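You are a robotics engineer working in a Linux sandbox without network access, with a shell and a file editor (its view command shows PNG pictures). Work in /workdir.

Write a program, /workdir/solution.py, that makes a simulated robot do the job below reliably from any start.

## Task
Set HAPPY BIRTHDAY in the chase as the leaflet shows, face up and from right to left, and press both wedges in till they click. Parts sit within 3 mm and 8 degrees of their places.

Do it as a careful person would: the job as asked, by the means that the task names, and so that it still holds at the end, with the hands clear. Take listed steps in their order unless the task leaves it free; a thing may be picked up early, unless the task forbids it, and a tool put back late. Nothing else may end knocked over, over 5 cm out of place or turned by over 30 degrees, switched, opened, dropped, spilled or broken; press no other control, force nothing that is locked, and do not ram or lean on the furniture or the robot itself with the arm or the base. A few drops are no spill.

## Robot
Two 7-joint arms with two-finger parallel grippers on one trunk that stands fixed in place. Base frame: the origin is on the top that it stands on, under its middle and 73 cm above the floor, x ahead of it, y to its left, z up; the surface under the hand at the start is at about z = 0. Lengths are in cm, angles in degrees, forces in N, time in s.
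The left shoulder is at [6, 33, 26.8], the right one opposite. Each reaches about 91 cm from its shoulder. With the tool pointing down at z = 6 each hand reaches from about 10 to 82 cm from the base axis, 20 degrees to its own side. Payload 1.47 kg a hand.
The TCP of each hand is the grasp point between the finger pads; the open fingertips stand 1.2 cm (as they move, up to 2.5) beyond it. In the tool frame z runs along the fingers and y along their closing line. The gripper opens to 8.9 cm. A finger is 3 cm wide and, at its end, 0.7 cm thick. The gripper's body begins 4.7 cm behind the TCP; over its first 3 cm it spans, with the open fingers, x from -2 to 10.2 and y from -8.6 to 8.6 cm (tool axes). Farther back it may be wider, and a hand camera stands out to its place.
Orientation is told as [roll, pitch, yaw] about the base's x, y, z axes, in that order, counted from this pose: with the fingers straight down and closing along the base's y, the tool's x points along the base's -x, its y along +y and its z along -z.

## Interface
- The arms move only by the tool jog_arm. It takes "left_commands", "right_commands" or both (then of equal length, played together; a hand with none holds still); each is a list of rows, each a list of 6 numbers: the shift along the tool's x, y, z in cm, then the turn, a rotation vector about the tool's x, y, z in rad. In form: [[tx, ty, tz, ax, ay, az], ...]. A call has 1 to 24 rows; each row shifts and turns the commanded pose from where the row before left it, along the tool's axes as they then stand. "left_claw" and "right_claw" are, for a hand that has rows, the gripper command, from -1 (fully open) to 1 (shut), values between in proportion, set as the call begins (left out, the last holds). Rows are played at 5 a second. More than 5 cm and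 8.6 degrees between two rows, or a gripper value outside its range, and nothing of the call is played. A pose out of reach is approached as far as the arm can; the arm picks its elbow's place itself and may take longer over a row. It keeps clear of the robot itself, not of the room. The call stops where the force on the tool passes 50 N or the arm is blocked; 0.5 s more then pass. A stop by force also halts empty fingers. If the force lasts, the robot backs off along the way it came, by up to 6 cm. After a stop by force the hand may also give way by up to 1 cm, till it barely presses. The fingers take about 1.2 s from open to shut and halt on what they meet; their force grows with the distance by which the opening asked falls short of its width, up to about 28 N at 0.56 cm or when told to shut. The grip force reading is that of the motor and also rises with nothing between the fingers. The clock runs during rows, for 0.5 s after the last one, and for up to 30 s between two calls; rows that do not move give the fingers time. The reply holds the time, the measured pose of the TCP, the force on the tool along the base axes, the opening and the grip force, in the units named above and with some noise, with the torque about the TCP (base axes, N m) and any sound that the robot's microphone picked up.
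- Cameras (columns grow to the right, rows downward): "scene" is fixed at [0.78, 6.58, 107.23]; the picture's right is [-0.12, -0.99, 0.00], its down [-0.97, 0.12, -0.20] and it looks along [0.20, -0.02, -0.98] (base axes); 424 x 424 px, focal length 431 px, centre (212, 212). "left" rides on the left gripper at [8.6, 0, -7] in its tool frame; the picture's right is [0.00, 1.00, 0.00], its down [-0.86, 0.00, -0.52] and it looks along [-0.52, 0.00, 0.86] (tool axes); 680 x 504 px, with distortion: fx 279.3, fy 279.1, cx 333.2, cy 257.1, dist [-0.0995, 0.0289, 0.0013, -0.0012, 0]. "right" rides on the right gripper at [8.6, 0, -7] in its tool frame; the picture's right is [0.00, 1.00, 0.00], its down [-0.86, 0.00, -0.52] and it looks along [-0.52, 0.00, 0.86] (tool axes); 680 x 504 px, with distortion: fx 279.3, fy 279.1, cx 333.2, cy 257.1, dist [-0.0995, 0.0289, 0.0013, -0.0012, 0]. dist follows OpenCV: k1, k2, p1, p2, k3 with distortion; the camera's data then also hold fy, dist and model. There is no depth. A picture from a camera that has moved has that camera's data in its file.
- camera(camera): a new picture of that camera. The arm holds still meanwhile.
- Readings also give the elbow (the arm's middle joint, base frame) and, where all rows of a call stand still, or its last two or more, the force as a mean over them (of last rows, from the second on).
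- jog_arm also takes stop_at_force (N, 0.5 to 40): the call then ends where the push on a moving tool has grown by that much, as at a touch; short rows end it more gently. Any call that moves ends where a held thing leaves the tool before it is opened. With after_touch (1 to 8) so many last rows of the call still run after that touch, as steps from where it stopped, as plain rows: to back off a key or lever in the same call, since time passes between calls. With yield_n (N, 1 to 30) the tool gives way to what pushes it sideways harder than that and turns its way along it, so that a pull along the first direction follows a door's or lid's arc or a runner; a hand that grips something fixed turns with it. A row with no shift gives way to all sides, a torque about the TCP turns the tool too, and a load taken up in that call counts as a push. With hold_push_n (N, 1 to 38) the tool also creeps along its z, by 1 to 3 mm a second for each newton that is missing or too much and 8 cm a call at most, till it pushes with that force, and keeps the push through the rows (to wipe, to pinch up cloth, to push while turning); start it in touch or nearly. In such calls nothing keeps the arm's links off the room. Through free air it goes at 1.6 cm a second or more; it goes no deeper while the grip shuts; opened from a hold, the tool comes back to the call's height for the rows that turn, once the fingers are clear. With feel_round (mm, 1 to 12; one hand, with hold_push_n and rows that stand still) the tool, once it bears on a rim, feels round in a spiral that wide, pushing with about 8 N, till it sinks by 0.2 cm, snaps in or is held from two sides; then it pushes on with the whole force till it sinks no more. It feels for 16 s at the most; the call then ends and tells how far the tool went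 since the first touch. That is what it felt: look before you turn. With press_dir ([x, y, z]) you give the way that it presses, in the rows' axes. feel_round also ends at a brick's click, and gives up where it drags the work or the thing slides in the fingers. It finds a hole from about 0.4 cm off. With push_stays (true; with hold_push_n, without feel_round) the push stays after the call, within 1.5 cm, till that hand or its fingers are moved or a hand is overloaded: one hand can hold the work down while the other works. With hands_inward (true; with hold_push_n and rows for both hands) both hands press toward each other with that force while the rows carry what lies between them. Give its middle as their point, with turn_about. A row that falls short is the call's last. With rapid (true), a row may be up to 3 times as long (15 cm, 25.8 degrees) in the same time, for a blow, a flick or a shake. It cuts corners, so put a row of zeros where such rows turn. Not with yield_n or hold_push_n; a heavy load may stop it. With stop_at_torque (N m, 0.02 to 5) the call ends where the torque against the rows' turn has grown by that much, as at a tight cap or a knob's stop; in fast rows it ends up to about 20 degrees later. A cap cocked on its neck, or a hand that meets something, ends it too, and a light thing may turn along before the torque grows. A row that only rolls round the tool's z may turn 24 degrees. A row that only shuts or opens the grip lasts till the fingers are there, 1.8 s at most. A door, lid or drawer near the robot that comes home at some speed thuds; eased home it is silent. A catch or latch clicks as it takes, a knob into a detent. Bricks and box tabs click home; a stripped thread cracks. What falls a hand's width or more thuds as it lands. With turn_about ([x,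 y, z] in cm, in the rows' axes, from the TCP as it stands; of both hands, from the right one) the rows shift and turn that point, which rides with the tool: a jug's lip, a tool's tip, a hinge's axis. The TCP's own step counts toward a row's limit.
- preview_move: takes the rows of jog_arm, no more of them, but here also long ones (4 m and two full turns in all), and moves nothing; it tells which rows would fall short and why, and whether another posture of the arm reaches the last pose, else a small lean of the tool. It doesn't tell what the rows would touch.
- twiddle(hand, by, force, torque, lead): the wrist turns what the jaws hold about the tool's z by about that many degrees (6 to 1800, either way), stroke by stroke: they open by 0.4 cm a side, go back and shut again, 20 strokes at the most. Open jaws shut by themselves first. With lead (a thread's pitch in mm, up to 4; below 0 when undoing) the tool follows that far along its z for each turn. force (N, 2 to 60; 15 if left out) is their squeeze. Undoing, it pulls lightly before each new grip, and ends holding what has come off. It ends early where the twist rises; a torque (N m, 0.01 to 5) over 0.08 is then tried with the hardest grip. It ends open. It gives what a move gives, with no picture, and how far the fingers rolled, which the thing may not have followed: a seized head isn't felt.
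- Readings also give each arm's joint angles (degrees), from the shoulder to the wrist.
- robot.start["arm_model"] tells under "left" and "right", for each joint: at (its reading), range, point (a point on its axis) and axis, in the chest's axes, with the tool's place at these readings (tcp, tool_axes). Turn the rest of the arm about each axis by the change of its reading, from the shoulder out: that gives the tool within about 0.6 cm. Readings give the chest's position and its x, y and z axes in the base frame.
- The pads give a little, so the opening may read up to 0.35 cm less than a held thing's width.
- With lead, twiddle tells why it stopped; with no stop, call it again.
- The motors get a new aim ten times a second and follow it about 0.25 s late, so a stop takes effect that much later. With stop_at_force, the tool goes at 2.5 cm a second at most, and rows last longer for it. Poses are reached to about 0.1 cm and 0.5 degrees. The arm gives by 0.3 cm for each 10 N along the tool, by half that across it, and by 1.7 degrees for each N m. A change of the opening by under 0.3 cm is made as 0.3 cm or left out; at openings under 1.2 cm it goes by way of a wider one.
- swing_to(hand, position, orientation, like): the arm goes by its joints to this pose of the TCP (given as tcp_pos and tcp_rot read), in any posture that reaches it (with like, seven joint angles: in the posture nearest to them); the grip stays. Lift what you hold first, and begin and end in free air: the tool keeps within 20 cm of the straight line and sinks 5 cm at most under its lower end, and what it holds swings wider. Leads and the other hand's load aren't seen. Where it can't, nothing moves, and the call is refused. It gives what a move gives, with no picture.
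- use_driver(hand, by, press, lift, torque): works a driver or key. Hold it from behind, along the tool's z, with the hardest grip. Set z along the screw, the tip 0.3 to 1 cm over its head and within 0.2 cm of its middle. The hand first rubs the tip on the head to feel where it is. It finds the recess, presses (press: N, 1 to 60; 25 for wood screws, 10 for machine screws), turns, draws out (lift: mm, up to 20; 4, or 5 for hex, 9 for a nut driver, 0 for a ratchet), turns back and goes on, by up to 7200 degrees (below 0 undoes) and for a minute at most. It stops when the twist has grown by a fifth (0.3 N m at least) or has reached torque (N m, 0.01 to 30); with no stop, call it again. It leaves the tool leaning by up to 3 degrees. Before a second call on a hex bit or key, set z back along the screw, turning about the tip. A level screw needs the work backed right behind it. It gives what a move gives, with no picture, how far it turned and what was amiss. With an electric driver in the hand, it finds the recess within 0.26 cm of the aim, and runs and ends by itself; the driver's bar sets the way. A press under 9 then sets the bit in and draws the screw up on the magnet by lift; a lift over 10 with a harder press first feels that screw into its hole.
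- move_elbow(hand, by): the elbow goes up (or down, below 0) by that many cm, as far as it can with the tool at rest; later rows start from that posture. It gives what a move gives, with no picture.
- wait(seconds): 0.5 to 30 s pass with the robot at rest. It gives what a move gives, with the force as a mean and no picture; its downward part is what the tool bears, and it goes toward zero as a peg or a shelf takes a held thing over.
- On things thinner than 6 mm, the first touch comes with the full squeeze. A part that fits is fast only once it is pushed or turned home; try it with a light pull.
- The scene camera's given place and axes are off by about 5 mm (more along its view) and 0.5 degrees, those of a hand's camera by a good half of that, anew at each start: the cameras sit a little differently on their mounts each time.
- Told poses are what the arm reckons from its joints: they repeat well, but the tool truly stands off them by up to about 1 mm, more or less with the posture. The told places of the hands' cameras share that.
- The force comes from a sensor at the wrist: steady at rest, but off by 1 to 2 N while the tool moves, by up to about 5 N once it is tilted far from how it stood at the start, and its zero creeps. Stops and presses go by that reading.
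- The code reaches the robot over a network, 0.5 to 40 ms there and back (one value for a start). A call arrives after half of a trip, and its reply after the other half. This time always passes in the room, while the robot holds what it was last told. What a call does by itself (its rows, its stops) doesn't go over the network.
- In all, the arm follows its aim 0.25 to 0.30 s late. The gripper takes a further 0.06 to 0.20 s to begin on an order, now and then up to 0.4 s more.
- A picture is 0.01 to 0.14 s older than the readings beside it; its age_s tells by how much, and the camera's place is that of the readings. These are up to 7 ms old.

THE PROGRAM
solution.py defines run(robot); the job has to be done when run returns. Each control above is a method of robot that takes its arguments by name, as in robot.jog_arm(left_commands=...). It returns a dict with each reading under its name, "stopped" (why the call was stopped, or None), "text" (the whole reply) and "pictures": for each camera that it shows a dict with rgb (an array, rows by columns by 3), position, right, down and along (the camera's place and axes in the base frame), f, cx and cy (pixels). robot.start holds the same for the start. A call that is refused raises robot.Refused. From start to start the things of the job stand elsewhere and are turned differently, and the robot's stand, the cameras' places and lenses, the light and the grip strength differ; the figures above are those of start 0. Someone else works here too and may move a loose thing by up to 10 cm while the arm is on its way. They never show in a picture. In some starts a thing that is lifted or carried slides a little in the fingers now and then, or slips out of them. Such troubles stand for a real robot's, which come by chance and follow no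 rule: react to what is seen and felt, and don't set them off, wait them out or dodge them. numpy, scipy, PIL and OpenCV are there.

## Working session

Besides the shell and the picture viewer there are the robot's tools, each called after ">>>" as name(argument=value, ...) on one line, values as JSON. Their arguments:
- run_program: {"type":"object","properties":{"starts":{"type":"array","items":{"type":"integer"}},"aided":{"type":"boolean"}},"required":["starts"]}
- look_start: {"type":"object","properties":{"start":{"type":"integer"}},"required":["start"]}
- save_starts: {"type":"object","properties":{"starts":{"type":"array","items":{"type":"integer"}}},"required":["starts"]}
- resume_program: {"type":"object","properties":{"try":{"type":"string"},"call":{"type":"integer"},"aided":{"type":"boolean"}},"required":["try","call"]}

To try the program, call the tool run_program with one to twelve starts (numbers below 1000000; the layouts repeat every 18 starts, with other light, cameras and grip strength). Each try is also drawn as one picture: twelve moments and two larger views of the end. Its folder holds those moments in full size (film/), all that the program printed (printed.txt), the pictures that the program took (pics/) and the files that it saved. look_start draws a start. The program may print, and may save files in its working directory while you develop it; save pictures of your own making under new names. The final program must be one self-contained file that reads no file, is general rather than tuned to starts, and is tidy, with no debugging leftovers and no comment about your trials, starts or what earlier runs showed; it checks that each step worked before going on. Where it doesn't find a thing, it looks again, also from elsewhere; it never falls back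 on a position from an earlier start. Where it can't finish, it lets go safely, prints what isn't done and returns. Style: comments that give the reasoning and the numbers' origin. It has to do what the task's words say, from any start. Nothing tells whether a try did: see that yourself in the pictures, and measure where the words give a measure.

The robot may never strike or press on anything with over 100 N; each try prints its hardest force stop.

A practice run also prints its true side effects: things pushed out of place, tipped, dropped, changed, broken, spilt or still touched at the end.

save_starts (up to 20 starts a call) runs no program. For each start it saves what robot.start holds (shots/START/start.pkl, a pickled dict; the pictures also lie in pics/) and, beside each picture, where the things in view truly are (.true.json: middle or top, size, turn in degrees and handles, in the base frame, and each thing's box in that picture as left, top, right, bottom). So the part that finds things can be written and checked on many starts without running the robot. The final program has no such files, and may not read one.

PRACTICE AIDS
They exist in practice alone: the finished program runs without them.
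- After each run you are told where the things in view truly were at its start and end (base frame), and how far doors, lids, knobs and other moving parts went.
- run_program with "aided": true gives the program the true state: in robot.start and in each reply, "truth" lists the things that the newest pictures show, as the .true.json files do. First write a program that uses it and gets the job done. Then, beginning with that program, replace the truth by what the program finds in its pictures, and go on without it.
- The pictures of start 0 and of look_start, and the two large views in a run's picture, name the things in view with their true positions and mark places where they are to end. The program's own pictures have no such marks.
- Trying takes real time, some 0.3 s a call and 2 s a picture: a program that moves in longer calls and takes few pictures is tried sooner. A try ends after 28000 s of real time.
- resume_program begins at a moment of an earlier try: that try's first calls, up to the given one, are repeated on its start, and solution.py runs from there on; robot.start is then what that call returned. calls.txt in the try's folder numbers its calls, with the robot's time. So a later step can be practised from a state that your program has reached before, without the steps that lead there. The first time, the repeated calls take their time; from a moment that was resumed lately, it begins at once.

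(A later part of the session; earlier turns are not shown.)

```bash
cd /workdir && cat parts/47_recognise.py parts/50_hand.py
```

```text
class Thing:
    """A part where it was last seen. kind is a key of SHAPES."""

    def __init__(self, kind, pose, score=0.0):
        self.kind, self.shape, self.pose, self.score = kind, SHAPES[kind], pose, score
        self.examined = False           # seen from all sides
        # A star looks the same after a quarter turn; only the fingers can tell its width from its depth.
        self.gauged = kind != "star"

    @property
    def box(self):
        return Box.spanning(self.pose, self.shape.low, self.shape.high)

    @property
    def centre(self):
        return self.box.pose.p

    @property
    def symmetries(self):
        """The turns that leave it as it was."""
        step = 90 if not self.gauged else 180 if self.kind in ("star", "H", "I", "bar", "wedge") else 360
        return [flat_pose(0, 0, 0, yaw) for yaw in range(0, 360, step)]

    def moved(self, frame):
        thing = copy.copy(self)
        thing.pose = frame @ self.pose
        return thing


SIGN_AT = (BODY + TYPE_HIGH) / 2
FACES = {sign: cv2.GaussianBlur(drawn(sign).astype(np.float32), (0, 0), 6)[5::10, 5::10].copy() for sign in SIGNS}
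FREE = np.array([0.5, 0.5, 0.5, 8.0, 8.0, 8.0])             # how far a first guess may be off,
RESTING = np.array([0.5, 0.5, 0.002, .03, .03, 8.0])        # and one of a part that lies flat
# The six ways that a box can lie, as the turn from its place in the chase.
RESTS = [np.eye(3), turn(EY, 90), turn(EY, -90), turn(EX, 90), turn(EX, -90), turn(EX, 180)]


def ground(mat, point):
    return MAT_TOP if (abs(mat.local(point)[:2]) < MAT_HALF + 0.3).all() else 0.0


def along_sight(view, point, rise):
    """The shift that raises a point by so much and keeps it at its place in the picture."""
    way = view.camera.p - point
    return way * rise / way[2]


def likeness(sign, pose, views):
    """How well the pictures of a block's face correlate with the sign."""
    face, scores = FACES[sign], []
    xs, ys = ((np.arange(n) - (n - 1) / 2) * 0.1 for n in face.shape)
    points = pose(plane_grid(xs, ys, SIGN_AT))
    for view in views:
        rgb, seen = view.sample(points)
        # Seen flatter than 20 degrees, a sign's own walls hide it.
        if seen.mean() > 0.6 and unit(view.camera.p - points[0, 0]) @ pose.R[:, 2] > 0.34:
            ink = inkiness(rgb[seen])
            scores.append(np.cov(ink, face[seen])[0, 1] / face[seen].std() / np.hypot(ink.std(), 0.06 * ink.mean()))
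    return np.mean(scores) if scores else 0.0


def settled(kind, pose, views, mat, others):
    """A guess fitted to the pictures, and set down on the mat or the table. Gives pose, support."""
    shape = SHAPES[kind]
    pose, support = fit(shape, pose, views, FREE, others)
    corners = pose(shape.corners)
    middle, up = corners.mean(0), pose.R[:, abs(pose.R[2]).argmax()]
    tilt = swing(up * np.sign(up[2]), EZ)
    flat = np.linalg.norm(tilt) < 11        # on the mat's edge a block leans by 18 degrees or more
    if flat:
        pose = Pose(middle + spin(tilt) @ (pose.p - middle), spin(tilt) @ pose.R)
        corners = pose(shape.corners)
    lowest = corners[corners[:, 2].argmin()]
    rise = ground(mat, middle if flat else lowest) - lowest[2]
    if abs(rise) > 1.2:
        return pose, 0.5 * support
    pose = pose.shifted(along_sight(views[0], middle, rise))
    return fit(shape, pose, views, RESTING if flat else (0.3, 0.3, 0.02, 4, 4, 4), others, reach=2)


def read_sign(views, planes, slack, yaws, mat, others):
    """The block whose sign lies on one of the planes and fits the pictures best."""
    found = []
    for plane in planes:
        view = max(views, key=lambda view: plane.local(view.camera.p)[2] / np.linalg.norm(view.camera.p - plane.p) ** 2)
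        if unit(plane.local(view.camera.p))[2] > 0.4:
            found += match([view], inkiness, plane, FACES, 0.1, slack, yaws)
    found.sort(key=lambda one: -one[0])
    things = [Thing("I", planes[0])]
    # A plain I also fits parts of other letters, so the best guesses of several signs are tried.
    for sign in list(dict.fromkeys(sign for score, sign, _ in found if score > 0.45))[:4]:
        face = next(pose for _, name, pose in found if name == sign)
        # The star has eight points, so only the block's edges tell how it is turned.
        for yaw in (0, 45) if sign == "star" else (0,):
            pose, support = settled(sign, face @ flat_pose(0, 0, -SIGN_AT, yaw), views, mat, others)
            things.append(Thing(sign, pose, 0.7 * likeness(sign, pose, views) + 0.3 * support))
    return max(things, key=lambda thing: thing.score)


def read_upright(views, point, mat, others):
    plane = Pose(point + along_sight(views[0], point, ground(mat, point) + SIGN_AT - point[2]))
    return read_sign(views, [plane], 1.6, range(0, 360, 10), mat, others)


def read_sides(views, box, mat, others):
    """The sign on any face of a block whose outline is known."""
    planes = [box.pose @ Pose(rest[:, 2] * box.half, rest) for rest in RESTS]
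    return read_sign(views, planes, 0.6, [yaw + by for yaw in range(0, 360, 90) for by in (-5, 0, 5)], mat, others)


def edge_maps(view):
    """For twelve directions: how near each pixel is to a sharp edge that runs that way."""
    down, right = np.gradient(cv2.GaussianBlur(np.log(view.rgb + 20), (0, 0), 1), axis=(0, 1))
    maps = []
    for angle in np.radians(np.arange(0, 180, 15)):
        c, s = np.cos(angle), np.sin(angle)
        along, across = np.linalg.norm([c * right + s * down, c * down - s * right], axis=3).astype(np.float32)
        # Taking off the slope round about leaves nothing of a soft shadow.
        sharp = np.clip((across - 1.5 * along - cv2.GaussianBlur(across, (0, 0), 4)) / 0.015, 0, 1)
        maps.append(cv2.GaussianBlur(cv2.dilate(sharp * view.open, np.ones((3, 3))), (0, 0), 1.5))
    return np.array(maps)


def lying_poses(kind, point, mat):
    """All the ways, 15 degrees apart, that a part can lie about a point."""
    local = mat.local(point)
    beyond = abs(local[:2]) - MAT_HALF
    stands = [(np.eye(3), level) for level, can in ((0.0, beyond.max() > -1), (MAT_TOP, beyond.max() < 1.5)) if can]
    if -1 < beyond.max() < 3:
        # What has slid half off the mat leans away from it, by 18 to 32 degrees.
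        out = mat.R[:, beyond.argmax()] * np.sign(local[beyond.argmax()])
        stands.append((turn(np.cross(EZ, out), 24), 0.0))
    shape = SHAPES[kind]
    for rest, yaw, (tilt, level) in itertools.product(RESTS, range(0, 180, 15), stands):
        if kind == "wedge" or rest[2].sum() > 0:        # a box looks the same upside down
            R = tilt @ turn(EZ, yaw) @ rest
            pose = Pose(point - R @ (shape.low + shape.high) / 2, R)
            yield pose.shifted(EZ * (level - pose(shape.corners)[:, 2].min()))


def find_outline(views, point, kinds, mat, others):
    """The part within 2 cm of a point, however it lies, by its edges in views from several sides."""
    maps = [edge_maps(view) for view in views]
    shifts = plane_grid(*[np.arange(-2, 2.1, 0.25)] * 2).reshape(-1, 3)
    guesses = []
    for kind in kinds:
        shape = SHAPES[kind]
        for pose in lying_poses(kind, point, mat):
            score = np.zeros(len(shifts))
            for view, edges in zip(views, maps):
                seen = np.flatnonzero(shape.visible(pose, view, others))[::3]
                points = pose(shape.points[seen])
                way = bearing(view.project(points + 0.01 * shape.tangents[seen] @ pose.R.T) - view.project(points))
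                pixels = np.rint(view.project(points + shifts[:, None])).astype(int)
                u, v = np.clip(pixels, 0, np.subtract(edges.shape[:0:-1], 1)).transpose(2, 0, 1)
                # A sum, less a toll for each point: a shape too small can't win by fitting a part.
                score += (edges[np.rint(way / 15).astype(int) % 12, v, u] - 0.2).sum(1)
            guesses.append((score.max(), kind, pose.shifted(shifts[score.argmax()])))
    guesses.sort(key=lambda guess: -guess[0])
    things = [Thing(kind, *settled(kind, pose, views, mat, others)) for _, kind, pose in guesses[:8]]
    return max(things, key=lambda thing: (thing.score - 0.15) * len(thing.shape.points))


# Against the mat's 0.15 in greenness, wood has -0.2, the bar -0.35 and a wedge -0.7.
RED = {"wedge": -0.36, "bar": -0.1}
END_FOR_END = Pose((0, 0, 3.4), turn(EX, 180))


def is_red(kind, pose, views):
    """From 0 to 1: whether a part has its colour. Half of it may be white with gloss."""
    shape, view = SHAPES[kind], views[0]
    middle = (shape.low + shape.high) / 2
    rgb, seen = view.sample(pose(middle + np.r_[0.3 * (shape.corners - middle), 0.7 * (shape.corners - middle)]))
    return min(1.0, 2 * np.mean(seen & (greenness(rgb) < RED[kind])))


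def read_wedge(views, point, mat, others):
    rgb, seen = views[0].sample(point + plane_grid(*[np.arange(-1.5, 1.6, 0.25)] * 2))
    if np.mean(seen & (greenness(rgb) < RED["wedge"])) < 0.3:
        return Thing("wedge", Pose(point))
    wedge = find_outline(views, point, ["wedge"], mat, others)
    # The chamfers are all that tells its ends apart.
    ends = [settled("wedge", wedge.pose @ end, views, mat, others) for end in (Pose(), END_FOR_END)]
    pose, support = max(ends, key=lambda end: end[1])
    return Thing("wedge", pose, support * is_red("wedge", pose, views))


def find_bar(views, near, slack, yaws, mat, others):
    step = 0.15 if slack < 5 else 0.3
    template = patchwork((10.2, 1.9), step, (-9.2, 9.2, -0.9, 0.9, 1))
    guesses, things = [near], []
    for _, _, pose in match(views, redness, near.shifted(0.9 * EZ), {"bar": template}, step, slack, yaws):
        if len(guesses) < 3 or min(np.linalg.norm(pose.p - guess.p) for guess in guesses) > 3:
            guesses.append(pose)
    for pose in guesses[:7]:
        pose = pose.shifted(EZ * (ground(mat, pose.p) - pose.p[2]))
        seeing = sorted(views, key=lambda view: np.linalg.norm(view.camera.p - pose.p) + 99 * ~view.shows(pose.p))
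        pose, support = fit(SHAPES["bar"], pose, seeing[:3], RESTING, others, reach=4)
        things.append(Thing("bar", pose, support * is_red("bar", pose, seeing)))
    return max(things, key=lambda thing: thing.score)


# ---------------------------------------------------------------- moving one hand

class Trouble(Exception):
    """A step did not work; the caller tries it another way or gives up safely."""


class Dropped(Trouble):
    """A part has left the fingers; thing is where it was last held."""

    def __init__(self, thing):
        super().__init__(f"the {thing.kind} slipped out of the fingers")
        self.thing = thing


class Hand:
    """One arm with its gripper and camera. world holds the readings and the obstacles."""

    def __init__(self, world, name):
        self.world, self.robot, self.name = world, world.robot, name
        start = self.robot.start
        chest = Pose(start["chest position"], np.array(start["chest axes"]).T)
        self.chain = Chain(start["arm_model"][name], chest)
        self.aim = self.pose            # the commanded pose, which rows start from
        self.mount = np.zeros(6)        # the camera's offset from its told place
        self.gain = np.ones(3)          # takes the colour cast out of its pictures
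        self.held = None                # the Thing in its fingers, posed in the tool frame
        self.other = None
        # It waits high over its own side, from where its camera sees the whole table.
        waiting = Pose(self.chain.shoulder * (1, 0.9, 0) + (22, 0, 48), tool_axes(180, 20))
        self.waiting = self.postures([waiting])[0][0]

    def reading(self, key):
        return self.world.readings[f"{self.name}_{key}"]

    @property
    def pose(self):
        angles = Rotation.from_euler("xyz", self.reading("tcp_rot"), degrees=True)
        return Pose(self.reading("tcp_pos"), angles.as_matrix() @ DOWN)

    @property
    def joints(self):
        return np.array(self.reading("joint angles"), float)

    @property
    def gap(self):
        return round(float(self.reading("finger_gap")), 2)

    @property
    def force(self):
        return np.array(self.reading("ft_force"), float)

    @property
    def parked(self):
        return abs(self.joints - self.waiting).max() < 10

    def note(self, reply):
        self.world.readings = reply
        if self.held and (self.gap < 0.8 or "left the tool" in (reply["stopped"] or "")):
            lost, self.held, self.aim = self.held, None, self.pose
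            raise Dropped(lost.moved(self.pose))

    def look(self):
        picture = self.robot.camera(camera=self.name)["pictures"][self.name]
        # The pads give, so on a held part they stand wider than the opening reads.
        return View(picture, self.gap + 0.25 * bool(self.held), self.mount, self.gain)

    def poses_at(self, q):
        return [Pose(p, R) for p, R in zip(*self.chain.forward(np.atleast_2d(q))[2:])]

    # ---- planning

    def room_for(self, poses, q, gaps, boxes, other_at=None):
        """Clearance in cm of the fingers, and of the rest of the arm, at each pose."""
        other_at = self.other.waiting if other_at is None else other_at
        fingers, hand = (np.array([placed(pose, balls(gap)) for pose, gap in zip(poses, gaps)])
                         for balls in (finger_points, hand_balls))
        mine = np.concatenate([hand, arm_balls(self.chain, q)], 1)
        theirs = np.r_[placed(self.other.poses_at(other_at)[0], hand_balls(self.other.gap)),
                       arm_balls(self.other.chain, other_at[None])[0], [(*self.other.chain.shoulder, 7.5)]]
        apart = np.linalg.norm(mine[:, :, None, :3] - theirs[:, :3], axis=3) - mine[:, :, None, 3] - theirs[:, 3]
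        rest = np.minimum(clearance(mine, boxes), apart.min((1, 2)))
        # Both arms stand on columns of 4.5 cm radius; the robot itself keeps 2 to 3 cm off them.
        both = np.concatenate([fingers, hand], 1)
        for shoulder in (self.chain.shoulder, self.other.chain.shoulder):
            off = both[..., :3] - shoulder
            off[..., 2] = np.maximum(off[..., 2], 0)
            rest = np.minimum(rest, (np.linalg.norm(off, axis=2) - both[..., 3]).min(1) - 7.0)
        return clearance(fingers, boxes), rest

    def postures(self, poses, swivels=(0, 25, -25, 50, -50), judge=None):
        """Joint angles for each pose, with the elbow as upright as may be, and a cost: 0 for an
        easy posture, infinite where there is none. judge(indices, angles) adds to the cost."""
        best, cost = np.zeros((len(poses), 7)), np.full(len(poses), np.inf)
        for swivel in swivels:
            todo = np.flatnonzero(cost > 0.5 + abs(swivel) / 50)
            if not len(todo):
                break
            q, margin = self.chain.inverse([poses[i] for i in todo], swivel)
            price = abs(swivel) / 50 + np.maximum(0, 14 - margin) / 8
            # An almost straight elbow can't follow small corrections.
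            able = (margin > 4) & (q[:, 3] > 28)
            price[~able] = np.inf
            if judge and able.any():
                price[able] += judge(todo[able], q[able])
            better = price < cost[todo]
            best[todo[better]], cost[todo[better]] = q[better], price[better]
        return best, cost

    # ---- straight moves

    def rows(self, path, step):
        rows, at = [], self.aim
        for goal in path:
            d, start = at.offset_to(goal), at
            # Just under the limits of 5 cm and 8.6 degrees a row.
            n = int(max(1, np.ceil(np.linalg.norm(d[:3]) / step), np.ceil(np.linalg.norm(d[3:]) / 8.4)))
            for k in range(1, n + 1):
                there = start.nudged(d * k / n)
                row = at.offset_to(there)
                rows.append([*row[:3].tolist(), *np.radians(row[3:]).tolist()])
                at = there
        return rows

    def can_follow(self, *path):
        rows = self.rows(path, 4.0)[:24]
        return "fall short" not in self.robot.preview_move(**{f"{self.name}_commands": rows})["text"]

    def move(self, *path, step=3.0, gap=None, **options):
        """Straight lines through the poses. Tells whether the robot stopped on the way."""
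        rows, start = self.rows(path, step), self.aim
        if gap is not None:
            options[f"{self.name}_claw"] = float(np.clip(1 - gap / 4.45, -1, 1))
        for i in range(0, len(rows), 24):
            self.note(self.robot.jog_arm(**{f"{self.name}_commands": rows[i:i + 24]}, **options))
            if self.world.readings["stopped"]:
                self.aim = self._stopped_on([start, *path])
                return True
        self._arrived(path[-1])
        return False

    def _stopped_on(self, path):
        """After a stop the commanded pose lies on the path, as far along as the tool got."""
        spots = [a.nudged(a.offset_to(b) * share) for a, b in zip(path, path[1:])
                 for share in np.linspace(0, 1, 200)]
        here = self.pose
        spot = min(spots, key=lambda spot: np.linalg.norm(spot.p - here.p))
        off = spot.offset_to(here)
        on_line = "row's line" in self.world.readings["stopped"]
        return spot if on_line and np.linalg.norm(off[:3]) < 0.4 and np.linalg.norm(off[3:]) < 1 else here

    def _arrived(self, goal):
        off = goal.offset_to(self.pose)
        # Poses are met to 0.1 cm and 0.5 degrees; far more than that, and the arm fell short.
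        self.aim = goal if np.linalg.norm(off[:3]) < 1.5 and np.linalg.norm(off[3:]) < 3 else self.pose

    def arrive(self, *path, **options):
        if self.move(*path, **options) or np.linalg.norm(self.pose.p - path[-1].p) > 0.5:
            raise Trouble(f"the {self.name} hand did not get where it was sent")

    def grip(self, gap):
        self.move(self.aim, gap=gap)

    # ---- long moves

    def swing(self, q, pose=None):
        pose = pose or self.poses_at(q)[0]
        angles = Rotation.from_matrix(pose.R @ DOWN).as_euler("xyz", degrees=True)
        try:
            self.note(self.robot.swing_to(hand=self.name, position=pose.p.tolist(),
                                          orientation=angles.tolist(), like=q.tolist()))
        except self.robot.Refused as refusal:
            # A swing may stray only so far from the straight line; two halves stray less.
            if abs(q - self.joints).max() > 30:
                self.swing((q + self.joints) / 2)
                return self.swing(q, pose)
            # Rows may go closer to the robot's own body than swings.
            if self.can_follow(pose):
                return self.arrive(pose)
            raise Trouble(f"the {self.name} arm has no way there") from refusal
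        # The call can return while the arm is still catching up.
        for _ in range(3):
            off = pose.offset_to(self.pose)
            if np.linalg.norm(off[:3]) > 0.15 or np.linalg.norm(off[3:]) > 0.6:
                self.note(self.robot.wait(seconds=0.5))
        self._arrived(pose)
        if self.aim is not pose:
            raise Trouble(f"the {self.name} arm was held up on its way")

    def clear_way(self, way, boxes):
        """Whether swings through these postures keep clear; a swing runs evenly in the joints."""
        q = np.concatenate([np.linspace(a, b, 4 + int(abs(b - a)[:6].max() / 3 + abs(b - a)[6] / 15))
                            for a, b in zip(way, way[1:])])
        if (q < self.chain.limits[:, 0]).any() or (q > self.chain.limits[:, 1]).any():
            return False
        poses = self.poses_at(q)
        fingers, rest = self.room_for(poses, q, [self.gap] * len(q), boxes, self.other.joints)
        if self.held:
            load = np.pad(self.held.box.corners(), ((0, 0), (0, 1)))
            fingers = np.minimum(fingers, clearance(np.array([placed(pose, load) for pose in poses]), boxes))
        # The ends were checked by whoever chose them; the way between needs more room.
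        return (fingers.min() > min(2.0, fingers[0] - 0.3, fingers[-1] - 0.3)
                and rest.min() > min(1.5, rest[0] - 0.3, rest[-1] - 0.3))

    def ways_to(self, q):
        """Postures to pass on the way, the plainest ways first."""
        # The shoulder's second joint lifts the hand, and the elbow takes it away from the body.
        here, up, out = self.joints, -np.eye(7)[1], -np.eye(7)[3]
        yield []
        for lift in (5, 10, 18):
            yield [(here + q) / 2 + lift * up]
        escapes = (5 * up, 12 * up, 14 * out, 25 * up, 8 * up + 28 * out)
        for first, last in sorted(itertools.product(range(len(escapes)), repeat=2), key=sum):
            yield [here + escapes[first], q + escapes[last]]
        chance = np.random.default_rng(0)
        for spread in np.linspace(5, 45, 100):
            first, last = chance.permutation(escapes)[:2]
            yield [here + first, (here + q + self.waiting) / 3 + spread * chance.normal(size=7), q + last]

    def travel(self, q, pose=None):
        """Through free air to the posture q; the other arm gets out of the way first."""
        if pose is not None:
            self.other.park()
        # Anything may have been moved unseen, so it keeps over the height of all that lies about.
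        boxes = self.world.obstacles() + [Box.spanning(Pose(), (-20, -99, 0), (99, 99, MAT_TOP + 2.6))]
        for _ in range(3):
            way = next((way for way in self.ways_to(q) if self.clear_way([self.joints, *way, q], boxes)), None)
            if way is None:
                break
            for via in way:
                self.swing(via)
                if abs(self.joints - via).max() > 20:       # the robot chose a posture of its own
                    break
            else:
                return self.swing(q, pose)
        raise Trouble(f"the {self.name} arm finds no clear way")

    def park(self):
        if not self.parked:
            self.travel(self.waiting)
```

```bash
cd /workdir && cat parts/60_world.py parts/70_plan.py
```

```text
# ---------------------------------------------------------------- what is known of the table

SURE = 0.62         # signs that are read rightly score 0.65 to 0.9, chance fits up to 0.6
OUTLINED = 0.36     # likewise for shapes that have only their outline to go by


def directions(azimuths, tilts):
    return [turn(EZ, azimuth) @ turn(EY, tilt) @ EZ for azimuth in azimuths for tilt in tilts]


class World:
    def __init__(self, robot):
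        self.robot, self.readings = robot, robot.start
        self.hands = [Hand(self, "left"), Hand(self, "right")]
        self.hands[0].other, self.hands[1].other = self.hands[::-1]
        self.mat = self.chase = None
        self.loose = []         # Things that lie about
        self.set = []           # Things in the chase, posed in its frame
        self.doubts = []        # points where something lies that wasn't made out
        self.barred = []        # (hand, tool pose) that was tried in vain
        self.slack = {}         # how far left of its place each row's last block stands
        self.give = 0.0         # how much less than a part's width the opening reads

    def chase_boxes(self):
        if self.chase is None:
            return []
        return SHAPES["chase"].boxes(self.chase) + [part.moved(self.chase).box for part in self.set]

    def obstacles(self, but=None):
        loose = [thing.box for thing in self.loose if thing is not but]
        doubts = [Box(Pose(point), (1.4, 1.4, 1.4)) for point in self.doubts]
        return MAST + furniture(self.mat) + self.chase_boxes() + loose + doubts

    def screens(self, but=None):
        """What can hide a loose part from the cameras."""
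        return furniture(self.mat)[1:] + MAST + self.chase_boxes() + [t.box for t in self.loose if t is not but]

    # ---- looking

    def look_at(self, target, ways, distances, hands=None, size=2.5):
        """A picture of the target from one of the directions and distances, the first ones preferred."""
        wishes = [(target + distance * way, i / len(ways) + j / 2)
                  for i, way in enumerate(ways) for j, distance in enumerate(distances)]
        wishes = [wish for wish in wishes
                  if not any(box.hides(target, wish[0]) for box in furniture(self.mat) + MAST)]
        poses, costs = [], []
        for yaw, lean in itertools.product(range(0, 360, 30), (-25, -10, 10, 30, 50)):
            R = tool_axes(yaw, lean)
            for eye, cost in wishes:
                x, y, z = (target - eye) @ R @ CAMERA.R
                # The picture spans 1.2 to each side and 0.9 up; from 0.1 down the fingers are in it.
                if abs(x) + size < 0.9 * z and -0.8 * z < y - size and y + size < 0.2 * z:
                    poses.append(Pose(eye - R @ CAMERA.p, R))
                    costs.append(cost + np.hypot(x, y) / z)
        order = np.argsort(costs)[:240]
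        poses, costs, boxes = [poses[i] for i in order], np.array(costs)[order], self.obstacles()
        choices = []
        for hand in hands or self.hands:
            def judge(some, q):
                room = hand.room_for([poses[i] for i in some], q, [hand.gap] * len(q), boxes)
                return np.where(np.min(room, 0) > 1.5, 0, np.inf)
            q, cost = hand.postures(poses, (0, 35, -35), judge)
            cost += costs + abs(q - hand.joints).max(1) / 250 + 0.5 * (not hand.other.parked)
            choices += [(cost[i], hand, q[i], poses[i]) for i in np.argsort(cost)[:2] if np.isfinite(cost[i])]
        for _, hand, q, pose in sorted(choices, key=lambda choice: choice[0]):
            try:
                hand.travel(q, pose)
                return hand.look()
            except Trouble as trouble:
                print(f"Looking from elsewhere: {trouble}")
        return None

    def overview(self):
        for hand in self.hands:
            hand.park()
        return [hand.look() for hand in self.hands]

    def get_bearings(self):
        """Finds the mat and the chase, calibrates both cameras on the chase, and lists the parts."""
        views = [View(self.robot.start["pictures"][hand.name], hand.gap, hand.mount) for hand in self.hands]
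        anywhere = Pose((35, 0, 0)), 35, range(-30, 31, 2)          # all that the arms can reach
        self.mat = find_mat(views, *anywhere)
        views = self.overview()
        self.mat = find_mat(views, *anywhere)
        for hand, view in zip(self.hands, views):
            rgb, seen = view.sample(self.mat(plane_grid(np.arange(-14, 15), np.arange(-35, 36), MAT_TOP)))
            hand.gain[0] = np.exp(np.median(greenness(rgb[seen])) - MAT_GREEN)
            view.rgb *= hand.gain
        self.seek_chase(views)
        for hand in self.hands:
            hand.grip(0)                                            # shut fingers hide the least
            views += self.calibrate(hand)
        self.mat = find_mat(views, self.mat, 2, np.arange(-2, 2.1, 0.4))
        self.survey(views)

    def seek_chase(self, views):
        pose, score = find_chase(views, self.mat.shifted((MAT_TOP + FLOOR) * EZ), 45, range(0, 360, 5))
        if score < 0.45:
            raise Trouble("the chase is nowhere to be seen")
        self.chase = find_chase(views, pose, 1, np.arange(-4, 4.1))[0]

    def calibrate(self, hand):
        views = []
        for first in (0, 45):
            for azimuth in range(first, 360, 90):
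                ways = directions([azimuth + by for by in (0, 20, -20)], (28, 15))
                views.append(self.look_at(self.chase.p, ways, (21, 26), [hand], size=7))
            views = [view for view in views if view]
            chase = calibrate(views, self.chase, hand.mount)
            if chase:
                self.chase = chase
                return views
            self.seek_chase(self.overview())
        raise Trouble(f"the {hand.name} camera could not be calibrated")

    def survey(self, views=(), shift=(0, 0)):
        """Pictures of the whole mat and of the table between it and the robot."""
        targets = [self.mat((5 + shift[0], y + shift[1], 0)) for y in (-27, 27)]
        targets += [np.array([14 + shift[0], y + shift[1], 0.0]) for y in (-42, -17, 17, 42)]
        views = list(views)
        for target in sorted(targets, key=lambda target: target[1]):
            views.append(self.look_at(target, directions((0, 60, -60), (5, 20, 35)), (27, 33), size=8))
        views = [view for view in views if view]
        x, y = self.mat.p[:2]
        # Things are moved by 10 cm at most, so they stay about that near to the mat.
        self.update(views, (-3, x + MAT_HALF[0] + 3, y - MAT_HALF[1] - 16, y + MAT_HALF[1] + 16))
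        self.settle_doubts()

    def views_of(self, views, corners, but=None):
        """Those of the views that show these points freely, the sharpest first."""
        screens, middle = self.screens(but), corners.mean(0)
        views = [view for view in views if view.shows(corners).mean() > 0.7
                 and not any(box.hides(middle, view.camera.p) and box.distance(middle) > 0 for box in screens)]
        return sorted(views, key=lambda view: np.linalg.norm(view.camera.p - middle) ** 2 / view.camera.p[2])

    def update(self, views, area):
        """Takes what lies in an area (x0, x1, y0, y1) anew from the pictures."""
        def inside(point):
            return area[0] < point[0] < area[1] and area[2] < point[1] < area[3]

        points = []
        for thing in list(self.loose):
            seeing = self.views_of(views, thing.box.corners(), thing)
            if seeing and inside(thing.centre) and not self.confirm(thing, seeing[:2]):
                self.loose.remove(thing)
                points.append(thing.centre)
        self.doubts = [point for point in self.doubts
                       if not (inside(point) and self.views_of(views, point + box_corners(-np.ones(3), np.ones(3))))]
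        if not any(thing.kind == "bar" for thing in self.loose + self.set) and not any(h.held for h in self.hands):
            bar = find_bar(views, self.mat.shifted(MAT_TOP * EZ), 45, range(0, 180, 4), self.mat, self.screens())
            self.loose += [bar] * bool(bar.score > OUTLINED)
        for point in points:
            self.recognise(views, point)
        known = [box.corners(0.5) for box in furniture(self.mat)[1:] + MAST + self.chase_boxes()]
        known += [thing.box.corners(0.6) for thing in self.loose] + [column(0, 0, 7, 5, 9)]
        known += [column(*hand.chain.shoulder[:2], 7.3, 6, 27) for hand in self.hands]
        for strength, point in find_spots(views, self.mat, area, known):
            point = point + EZ * (ground(self.mat, point) + 1.1 - point[2])
            if strength > 0.2 and all(thing.box.distance(point) > 0.8 for thing in self.loose):
                if not self.recognise(views, point) and strength > 0.28:
                    self.doubts.append(point)

    def confirm(self, thing, views):
        """Whether a thing is still there; its pose is then brought up to date."""
        screens = self.screens(thing)
        if thing.kind == "bar":
            again = find_bar(views, thing.pose, 1, range(-3, 4), self.mat, screens)
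        elif thing.kind in SIGNS and thing.pose.R[2, 2] > 0.99:
            again = read_upright(views, thing.centre, self.mat, screens)
        else:
            again = Thing(thing.kind, *settled(thing.kind, thing.pose, views, self.mat, screens))
        if again.kind != thing.kind or np.linalg.norm(again.centre - thing.centre) > 1.2:
            return False
        if again.score < (SURE if thing.kind in SIGNS and thing.pose.R[2, 2] > 0.99 else OUTLINED):
            return False
        # A symmetric part keeps the way round that it was first given.
        thing.pose = max((again.pose @ same for same in again.symmetries),
                         key=lambda pose: np.trace(pose.R.T @ thing.pose.R))
        thing.score = again.score
        return True

    def recognise(self, views, point):
        """Adds the upright block or the wedge that lies about a point, if there is one."""
        views = self.views_of(views, point + box_corners((-1.5, -1.5, -1), (1.5, 1.5, 1)))[:2]
        if not views:
            return None
        block = read_upright(views, point, self.mat, self.screens())
        if block.score > SURE + 0.08 * (block.kind == "I") and block.pose.R[2, 2] > 0.99:
            return self.add(block)
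        wedge = read_wedge(views, point, self.mat, self.screens())
        return self.add(wedge) if wedge.score > OUTLINED else None

    def add(self, thing):
        """Two things can't share a place; the better seen one is kept."""
        rivals = [other for other in self.loose if other.box.distance(thing.centre) < 0.4]
        if any(rival.score > thing.score for rival in rivals):
            return None
        self.loose = [other for other in self.loose if other not in rivals] + [thing]
        self.doubts = [point for point in self.doubts if thing.box.distance(point) > 1.2]
        return thing

    def examine(self, point, first=0.0):
        """Looks at a place from all sides, for a part that doesn't lie flat and face up."""
        views = [self.look_at(point, directions([first + azimuth + by for by in (0, 20, -20)], (55, 42, 28)), (17, 22))
                 for azimuth in range(0, 360, 90)]
        views = [view for view in views if view]
        self.loose = [thing for thing in self.loose if np.linalg.norm((thing.centre - point)[:2]) > 1.2]
        self.doubts = [other for other in self.doubts if np.linalg.norm(other - point) > 1.2]
        if not views:
            return None
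        screens = self.screens()
        wedge = read_wedge(views, point, self.mat, screens)
        plain = find_outline(views, point, list(PLAIN), self.mat, screens)
        block = read_sides(views, plain.box, self.mat, screens)
        for thing, needed in ((block, SURE + 0.08 * (block.kind == "I")), (wedge, OUTLINED), (plain, OUTLINED)):
            if thing.score > needed:
                thing.examined = True
                return self.add(thing)
        return None

    def look_about(self, view, point, half=7.0):
        self.update([view], (point[0] - half, point[0] + half, point[1] - half, point[1] + half))

    def settle_doubts(self):
        """A close look from above at each doubtful place, and one from all sides if that won't do."""
        for point in list(self.doubts):
            if any(point is other for other in self.doubts):
                view = self.look_at(point, directions(range(0, 360, 60), (12, 25)), (17, 22))
                if view:
                    self.look_about(view, point, 4.0)
        for point in list(self.doubts):
            if any(point is other for other in self.doubts):
                self.examine(point)

    def on_edge(self, thing):
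        """Whether it lies so near the mat's edge that it may lean on it."""
        return -0.4 < (abs(self.mat.local(thing.centre)[:2]) - MAT_HALF).max() < 2.0

    def look_for_dropped(self, thing):
        point = thing.centre * (1, 1, 0) + 2 * EZ
        view = self.look_at(point, directions(range(0, 360, 60), (10, 25)), (26, 32), size=9)
        if view:
            self.look_about(view, point, 14)

    def see_chase(self, view, *screens):
        """Brings the chase's pose up to date; tells whether it is about where it was."""
        screens = [part.moved(self.chase).box for part in self.set] + list(screens)
        pose, support = fit(SHAPES["chase"], self.chase, [view], (0.3, 0.3, 0.02, 0.05, 0.05, 0.5), screens, reach=4)
        log("  chase", round(support, 2), self.chase.offset_to(pose))
        if support > 0.45:
            self.chase = flat_pose(*pose.p[:2], MAT_TOP + FLOOR, bearing(pose.R[:, 0]))
        return support > 0.45

    def see_set(self, view, place):
        """Whether the part that was just let go stands in its place."""
        self.see_chase(view, place.moved(self.chase).box)
        home, screens = self.chase @ place.pose, self.chase_boxes()
        fits = [fit(place.shape, home @ Pose((x, 0, 0)), [view], (0.3, 0.1, 0.02, 0.5, 0.5, 2), screens, axes=home.R)
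                for x in (0, -0.4)]
        pose, support = max(fits, key=lambda one: one[1])
        off = home.offset_to(pose)
        log("  sits", round(support, 2), place.kind in SIGNS and round(likeness(place.kind, pose, [view]), 2), off)
        self.set.append(place)
        self.slack[np.sign(place.pose.p[1])] = min(0.0, off[0])
        return True


# ---------------------------------------------------------------- choosing how to take a part

HOVER = 5.0         # the hand travels and looks this far above a grasp


class Grasp:
    """The tool's pose in a part's frame, from its closing line, its way in and its fingertips' middle."""

    def __init__(self, closing, approach, tip, width, cost=0.0, spare=1.3):
        self.tool = Pose(tip - approach * fingertip(width), np.c_[np.cross(closing, approach), closing, approach])
        self.width, self.opening, self.cost = width, round(width + spare, 2), cost


def lifted(pose, height):
    """Raised as steeply as the open fingers can slide along a part."""
    return pose.shifted(height * unit(EZ - pose.R[:, 1] * pose.R[2, 1]))


@functools.cache
def setting_grasps(kind):
    """Grasps that leave the fingers clear when the part stands in its place.

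    They close across the row, so the pads square the part to its channel, which is only
    0.1 cm wider than a block.
    """
    if kind == "bar":
        options = [(-EZ, (x, 0, 0.35), abs(x) / 3) for x in (0, 2.5, -2.5, 5, -5)]
    elif kind == "wedge":
        # It lies flat and has to stand, so the hand leans one way to take it and the other to
        # set it. One corner of the fingertips clears the mat by 0.2 cm, and their edge the bar's
        # end, 1.5 cm outside the wedge's middle.
        options = []
        for lean in (32, 40, 50):
            c, s = np.cos(np.radians(lean)), np.sin(np.radians(lean))
            corner = np.array([0.5, 0, BAR_HIGH + 0.1 + 2.0 * s / c])
            options.append((np.array([s, 0, -c]), corner - 1.5 * np.array([c, 0, s]), (lean - 32) / 10))
    else:
        # The fingertips end just above the bar. They are wider than a block, and must not
        # stand out on its right, where it goes against its neighbour.
        options = [(-EZ, (WIDTH[kind] / 2 - 1.6, 0, 1.05), 0.0)]
    width = 2 * SHAPES[kind].high[1]
    return [Grasp(side * EY, approach, np.array(tip), width, cost + tight, spare)
            for approach, tip, cost in options for side in (1, -1) for spare, tight in ((1.3, 0), (0.6, 1.5))]


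@functools.cache
def shifting_grasps(kind):
    """Grasps for taking a part elsewhere or tipping it over: across any axis, from any way."""
    shape, grasps = SHAPES[kind], []
    middle, half = (shape.low + shape.high) / 2, (shape.high - shape.low) / 2
    for axis, angle in itertools.product(np.eye(3)[half < 3], (0, 20, 35, 45, 55, 70)):
        for quarter in range(0, 360, 90):
            approach = turn(axis, angle + quarter) @ np.roll(axis, 1)
            edge, below = np.cross(axis, approach), abs(approach) > 0.5
            # As deep as leaves the fingertips' corners 0.25 cm above any face that it may lie on.
            deepest = min(0.4, *((half - 0.25 - 1.55 * abs(edge))[below] / abs(approach[below])))
            for less, spare in ((0, 1.3), (0.5, 0.7)):
                if half @ abs(approach) + deepest - less > 0.65:
                    grasps += [Grasp(side * axis, approach, middle + (deepest - less) * approach,
                                     2 * half @ axis, 3 * less, spare) for side in (1, -1)]
    return grasps


def reach(hand, tools, grasps, boxes, snug=False):
    """Joint angles above each tool pose and the cost of working there, infinite where the hand
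    can't. With snug, the fingers' room has been seen to by the choice of grasp."""
    tilt = np.degrees(np.arccos([np.clip(-tool.R[2, 2], -1, 1) for tool in tools]))
    some = [i for i, tool in enumerate(tools) if tilt[i] < 62 and abs(tool.R[2, 1]) < 0.6]
    above, cost = np.zeros((len(tools), 7)), np.full(len(tools), np.inf)
    if not some:
        return above, cost

    def judge(chosen, q):
        poses, gaps = zip(*((tools[some[i]], grasps[some[i]].opening) for i in chosen))
        over = [lifted(pose, HOVER) for pose in poses]
        q_over, margin = hand.chain.inverse(over, seed=q)
        fingers, rest = np.minimum(hand.room_for(poses, q, gaps, boxes), hand.room_for(over, q_over, gaps, boxes))
        fingers = np.maximum(fingers, 1.0 if snug else -9)
        price = np.maximum(0, 1.5 - rest) + 2 * np.maximum(0, 0.5 - fingers)
        return np.where((margin > 2) & (fingers > 0.12) & (rest > 0), price, np.inf)

    q, cost[some] = hand.postures([tools[i] for i in some], judge=judge)
    above[some] = hand.chain.inverse([lifted(tools[i], HOVER) for i in some], seed=q)[0]
    return above, cost + tilt / 60


@dataclasses.dataclass
class Move:
    """One carry of a part from start to goal, with the arm's postures above both."""
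    cost: float
    hand: Hand
    grasp: Grasp
    start: Pose
    goal: Pose
    q_start: np.ndarray
    q_goal: np.ndarray
    final: bool


def tips_needed(kind, R):
    """How often a part that lies so must be tipped over before it can go into the chase."""
    if kind == "wedge":
        return int(abs(R[2, 0]) < 0.7)
    return 0 if R[2, 2] > 0.7 else 1 if R[2, 2] > -0.7 else 2


class Planner:
    """Finds the next carry of a part on its way to a goal, by way of free places on the mat."""

    def __init__(self, world, thing, goal=None):
        self.world, self.thing, self.goal = world, thing, goal
        self.boxes, self.memory = world.obstacles(but=thing), {}

    def reach(self, hand, pose, grasps, snug=False):
        key = (hand, pose.p.tobytes(), pose.R.tobytes(), id(grasps))
        if key not in self.memory:
            tools = [pose @ grasp.tool for grasp in grasps]
            q, cost = reach(hand, tools, grasps, self.boxes, snug)
            for who, bad in self.world.barred:
                offs = np.array([bad.offset_to(tool) for tool in tools])
                cost[(who is hand) & (abs(offs[:, :3]).max(1) < 1) & (abs(offs[:, 3:]).max(1) < 7)] = np.inf
            self.memory[key] = q, cost
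        return self.memory[key]

    def carries(self, start, goal, grasps, final=False):
        for hand in self.world.hands:
            q0, first = self.reach(hand, start, grasps)
            if np.isfinite(first).any():
                q1, last = self.reach(hand, goal, grasps, final)
                cost = first + last + [grasp.cost for grasp in grasps] + 0.3 * (not hand.other.parked)
                i = cost.argmin()
                if np.isfinite(cost[i]):
                    yield Move(cost[i], hand, grasps[i], start, goal, q0[i], q1[i], final)

    def direct(self, start):
        """The best carry straight into the chase. Of a symmetric part, any way round will do."""
        moves = [move for same in self.thing.symmetries
                 for move in self.carries(start @ same, self.goal, setting_grasps(self.thing.kind), True)]
        return min(moves, key=lambda move: move.cost, default=None)

    def free_places(self):
        """Places on the mat well apart, roomy and near to where both arms work at ease."""
        mat = self.world.mat
        points = mat(plane_grid(np.arange(-12, 11, 1.5), np.arange(-33, 34, 1.5), MAT_TOP + 1)).reshape(-1, 3)
        room = np.min([box.distance(points) for box in self.boxes[:2] + self.boxes[3:]], 0)
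        needed = np.linalg.norm(self.thing.box.half[:2]) + 1.5
        merit = np.where(room > needed, np.minimum(room, needed + 4) - np.linalg.norm(points - (36, 0, 2), axis=1) / 6, -np.inf)
        for _ in range(4):
            if np.isfinite(merit.max()):
                point = points[merit.argmax()]
                merit[np.linalg.norm(points - point, axis=1) < 12] = -np.inf
                yield point

    def stops(self, point, most_tips):
        """Poses in which the part may be put down at a point."""
        shape = self.thing.shape
        for rest, yaw in itertools.product(RESTS, range(0, 360, 45)):
            R = turn(EZ, yaw) @ rest
            # A wedge on its tip or the bar on its end would topple.
            steady = self.thing.kind not in ("wedge", "bar") or abs(R[2, 0 if self.thing.kind == "wedge" else 2]) > 0.9
            if steady and tips_needed(self.thing.kind, R) <= most_tips:
                pose = Pose(point - R @ (shape.low + shape.high) / 2, R)
                yield pose.shifted(EZ * (MAT_TOP - pose(shape.corners)[:, 2].min()))

    def within(self, start, carries, places):
        """The first of the best so many carries that lead from a pose to the goal."""
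        if carries == 1:
            return self.direct(start)
        best = None
        for stop in (stop for point in places for stop in self.stops(point, carries - 2)):
            turned = np.degrees(np.arccos(np.clip(start.R[2] @ stop.R[2], -1, 1)))
            if turned < 115:
                move = min(self.carries(start, stop, shifting_grasps(self.thing.kind)), key=lambda m: m.cost, default=None)
                after = move and (best is None or move.cost < best.cost) and self.within(stop, carries - 1, places)
                if after and (best is None or move.cost + after.cost < best.cost):
                    move.cost += after.cost
                    best = move
        return best

    def straight(self):
        pose = self.thing.pose
        # What leans is first set down flat, for the pads don't level it.
        if abs(pose.R[2]).max() > 0.99 and tips_needed(self.thing.kind, pose.R) == 0:
            return self.direct(pose)
        return None

    def roundabout(self):
        for carries in (2, 3, 4):
            for point in self.free_places():
                move = self.within(self.thing.pose, carries, [point])
                if move:
                    return move
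        return None

    def aside(self, tipped=False):
        """A carry to a free place, where the part can be seen and taken from all sides."""
        pose = self.thing.pose
        for point in self.free_places():
            moves = [move for stop in self.stops(point, 2) if (abs(pose.R[2] @ stop.R[2]) < 0.7) == tipped
                     for move in self.carries(pose, stop, shifting_grasps(self.thing.kind))]
            if moves:
                return min(moves, key=lambda move: move.cost)
        return None


def places():
    """The parts in the leaflet's order, posed in the chase's frame."""
    parts, wedges = [Thing("bar", Pose())], []
    for side, signs in ((1, ("star", *"HAPPY", "star")), (-1, "BIRTHDAY")):
        right, y = BED[0], side * (BED[1] + 0.8) / 2            # midway between the bar and the rim
        for sign in signs:
            parts.append(Thing(sign, Pose((right - WIDTH[sign] / 2, y, 0))))
            right -= WIDTH[sign]
        wedges.append(Thing("wedge", Pose(((right - BED[0]) / 2, y, 0))))
    return parts + wedges
```

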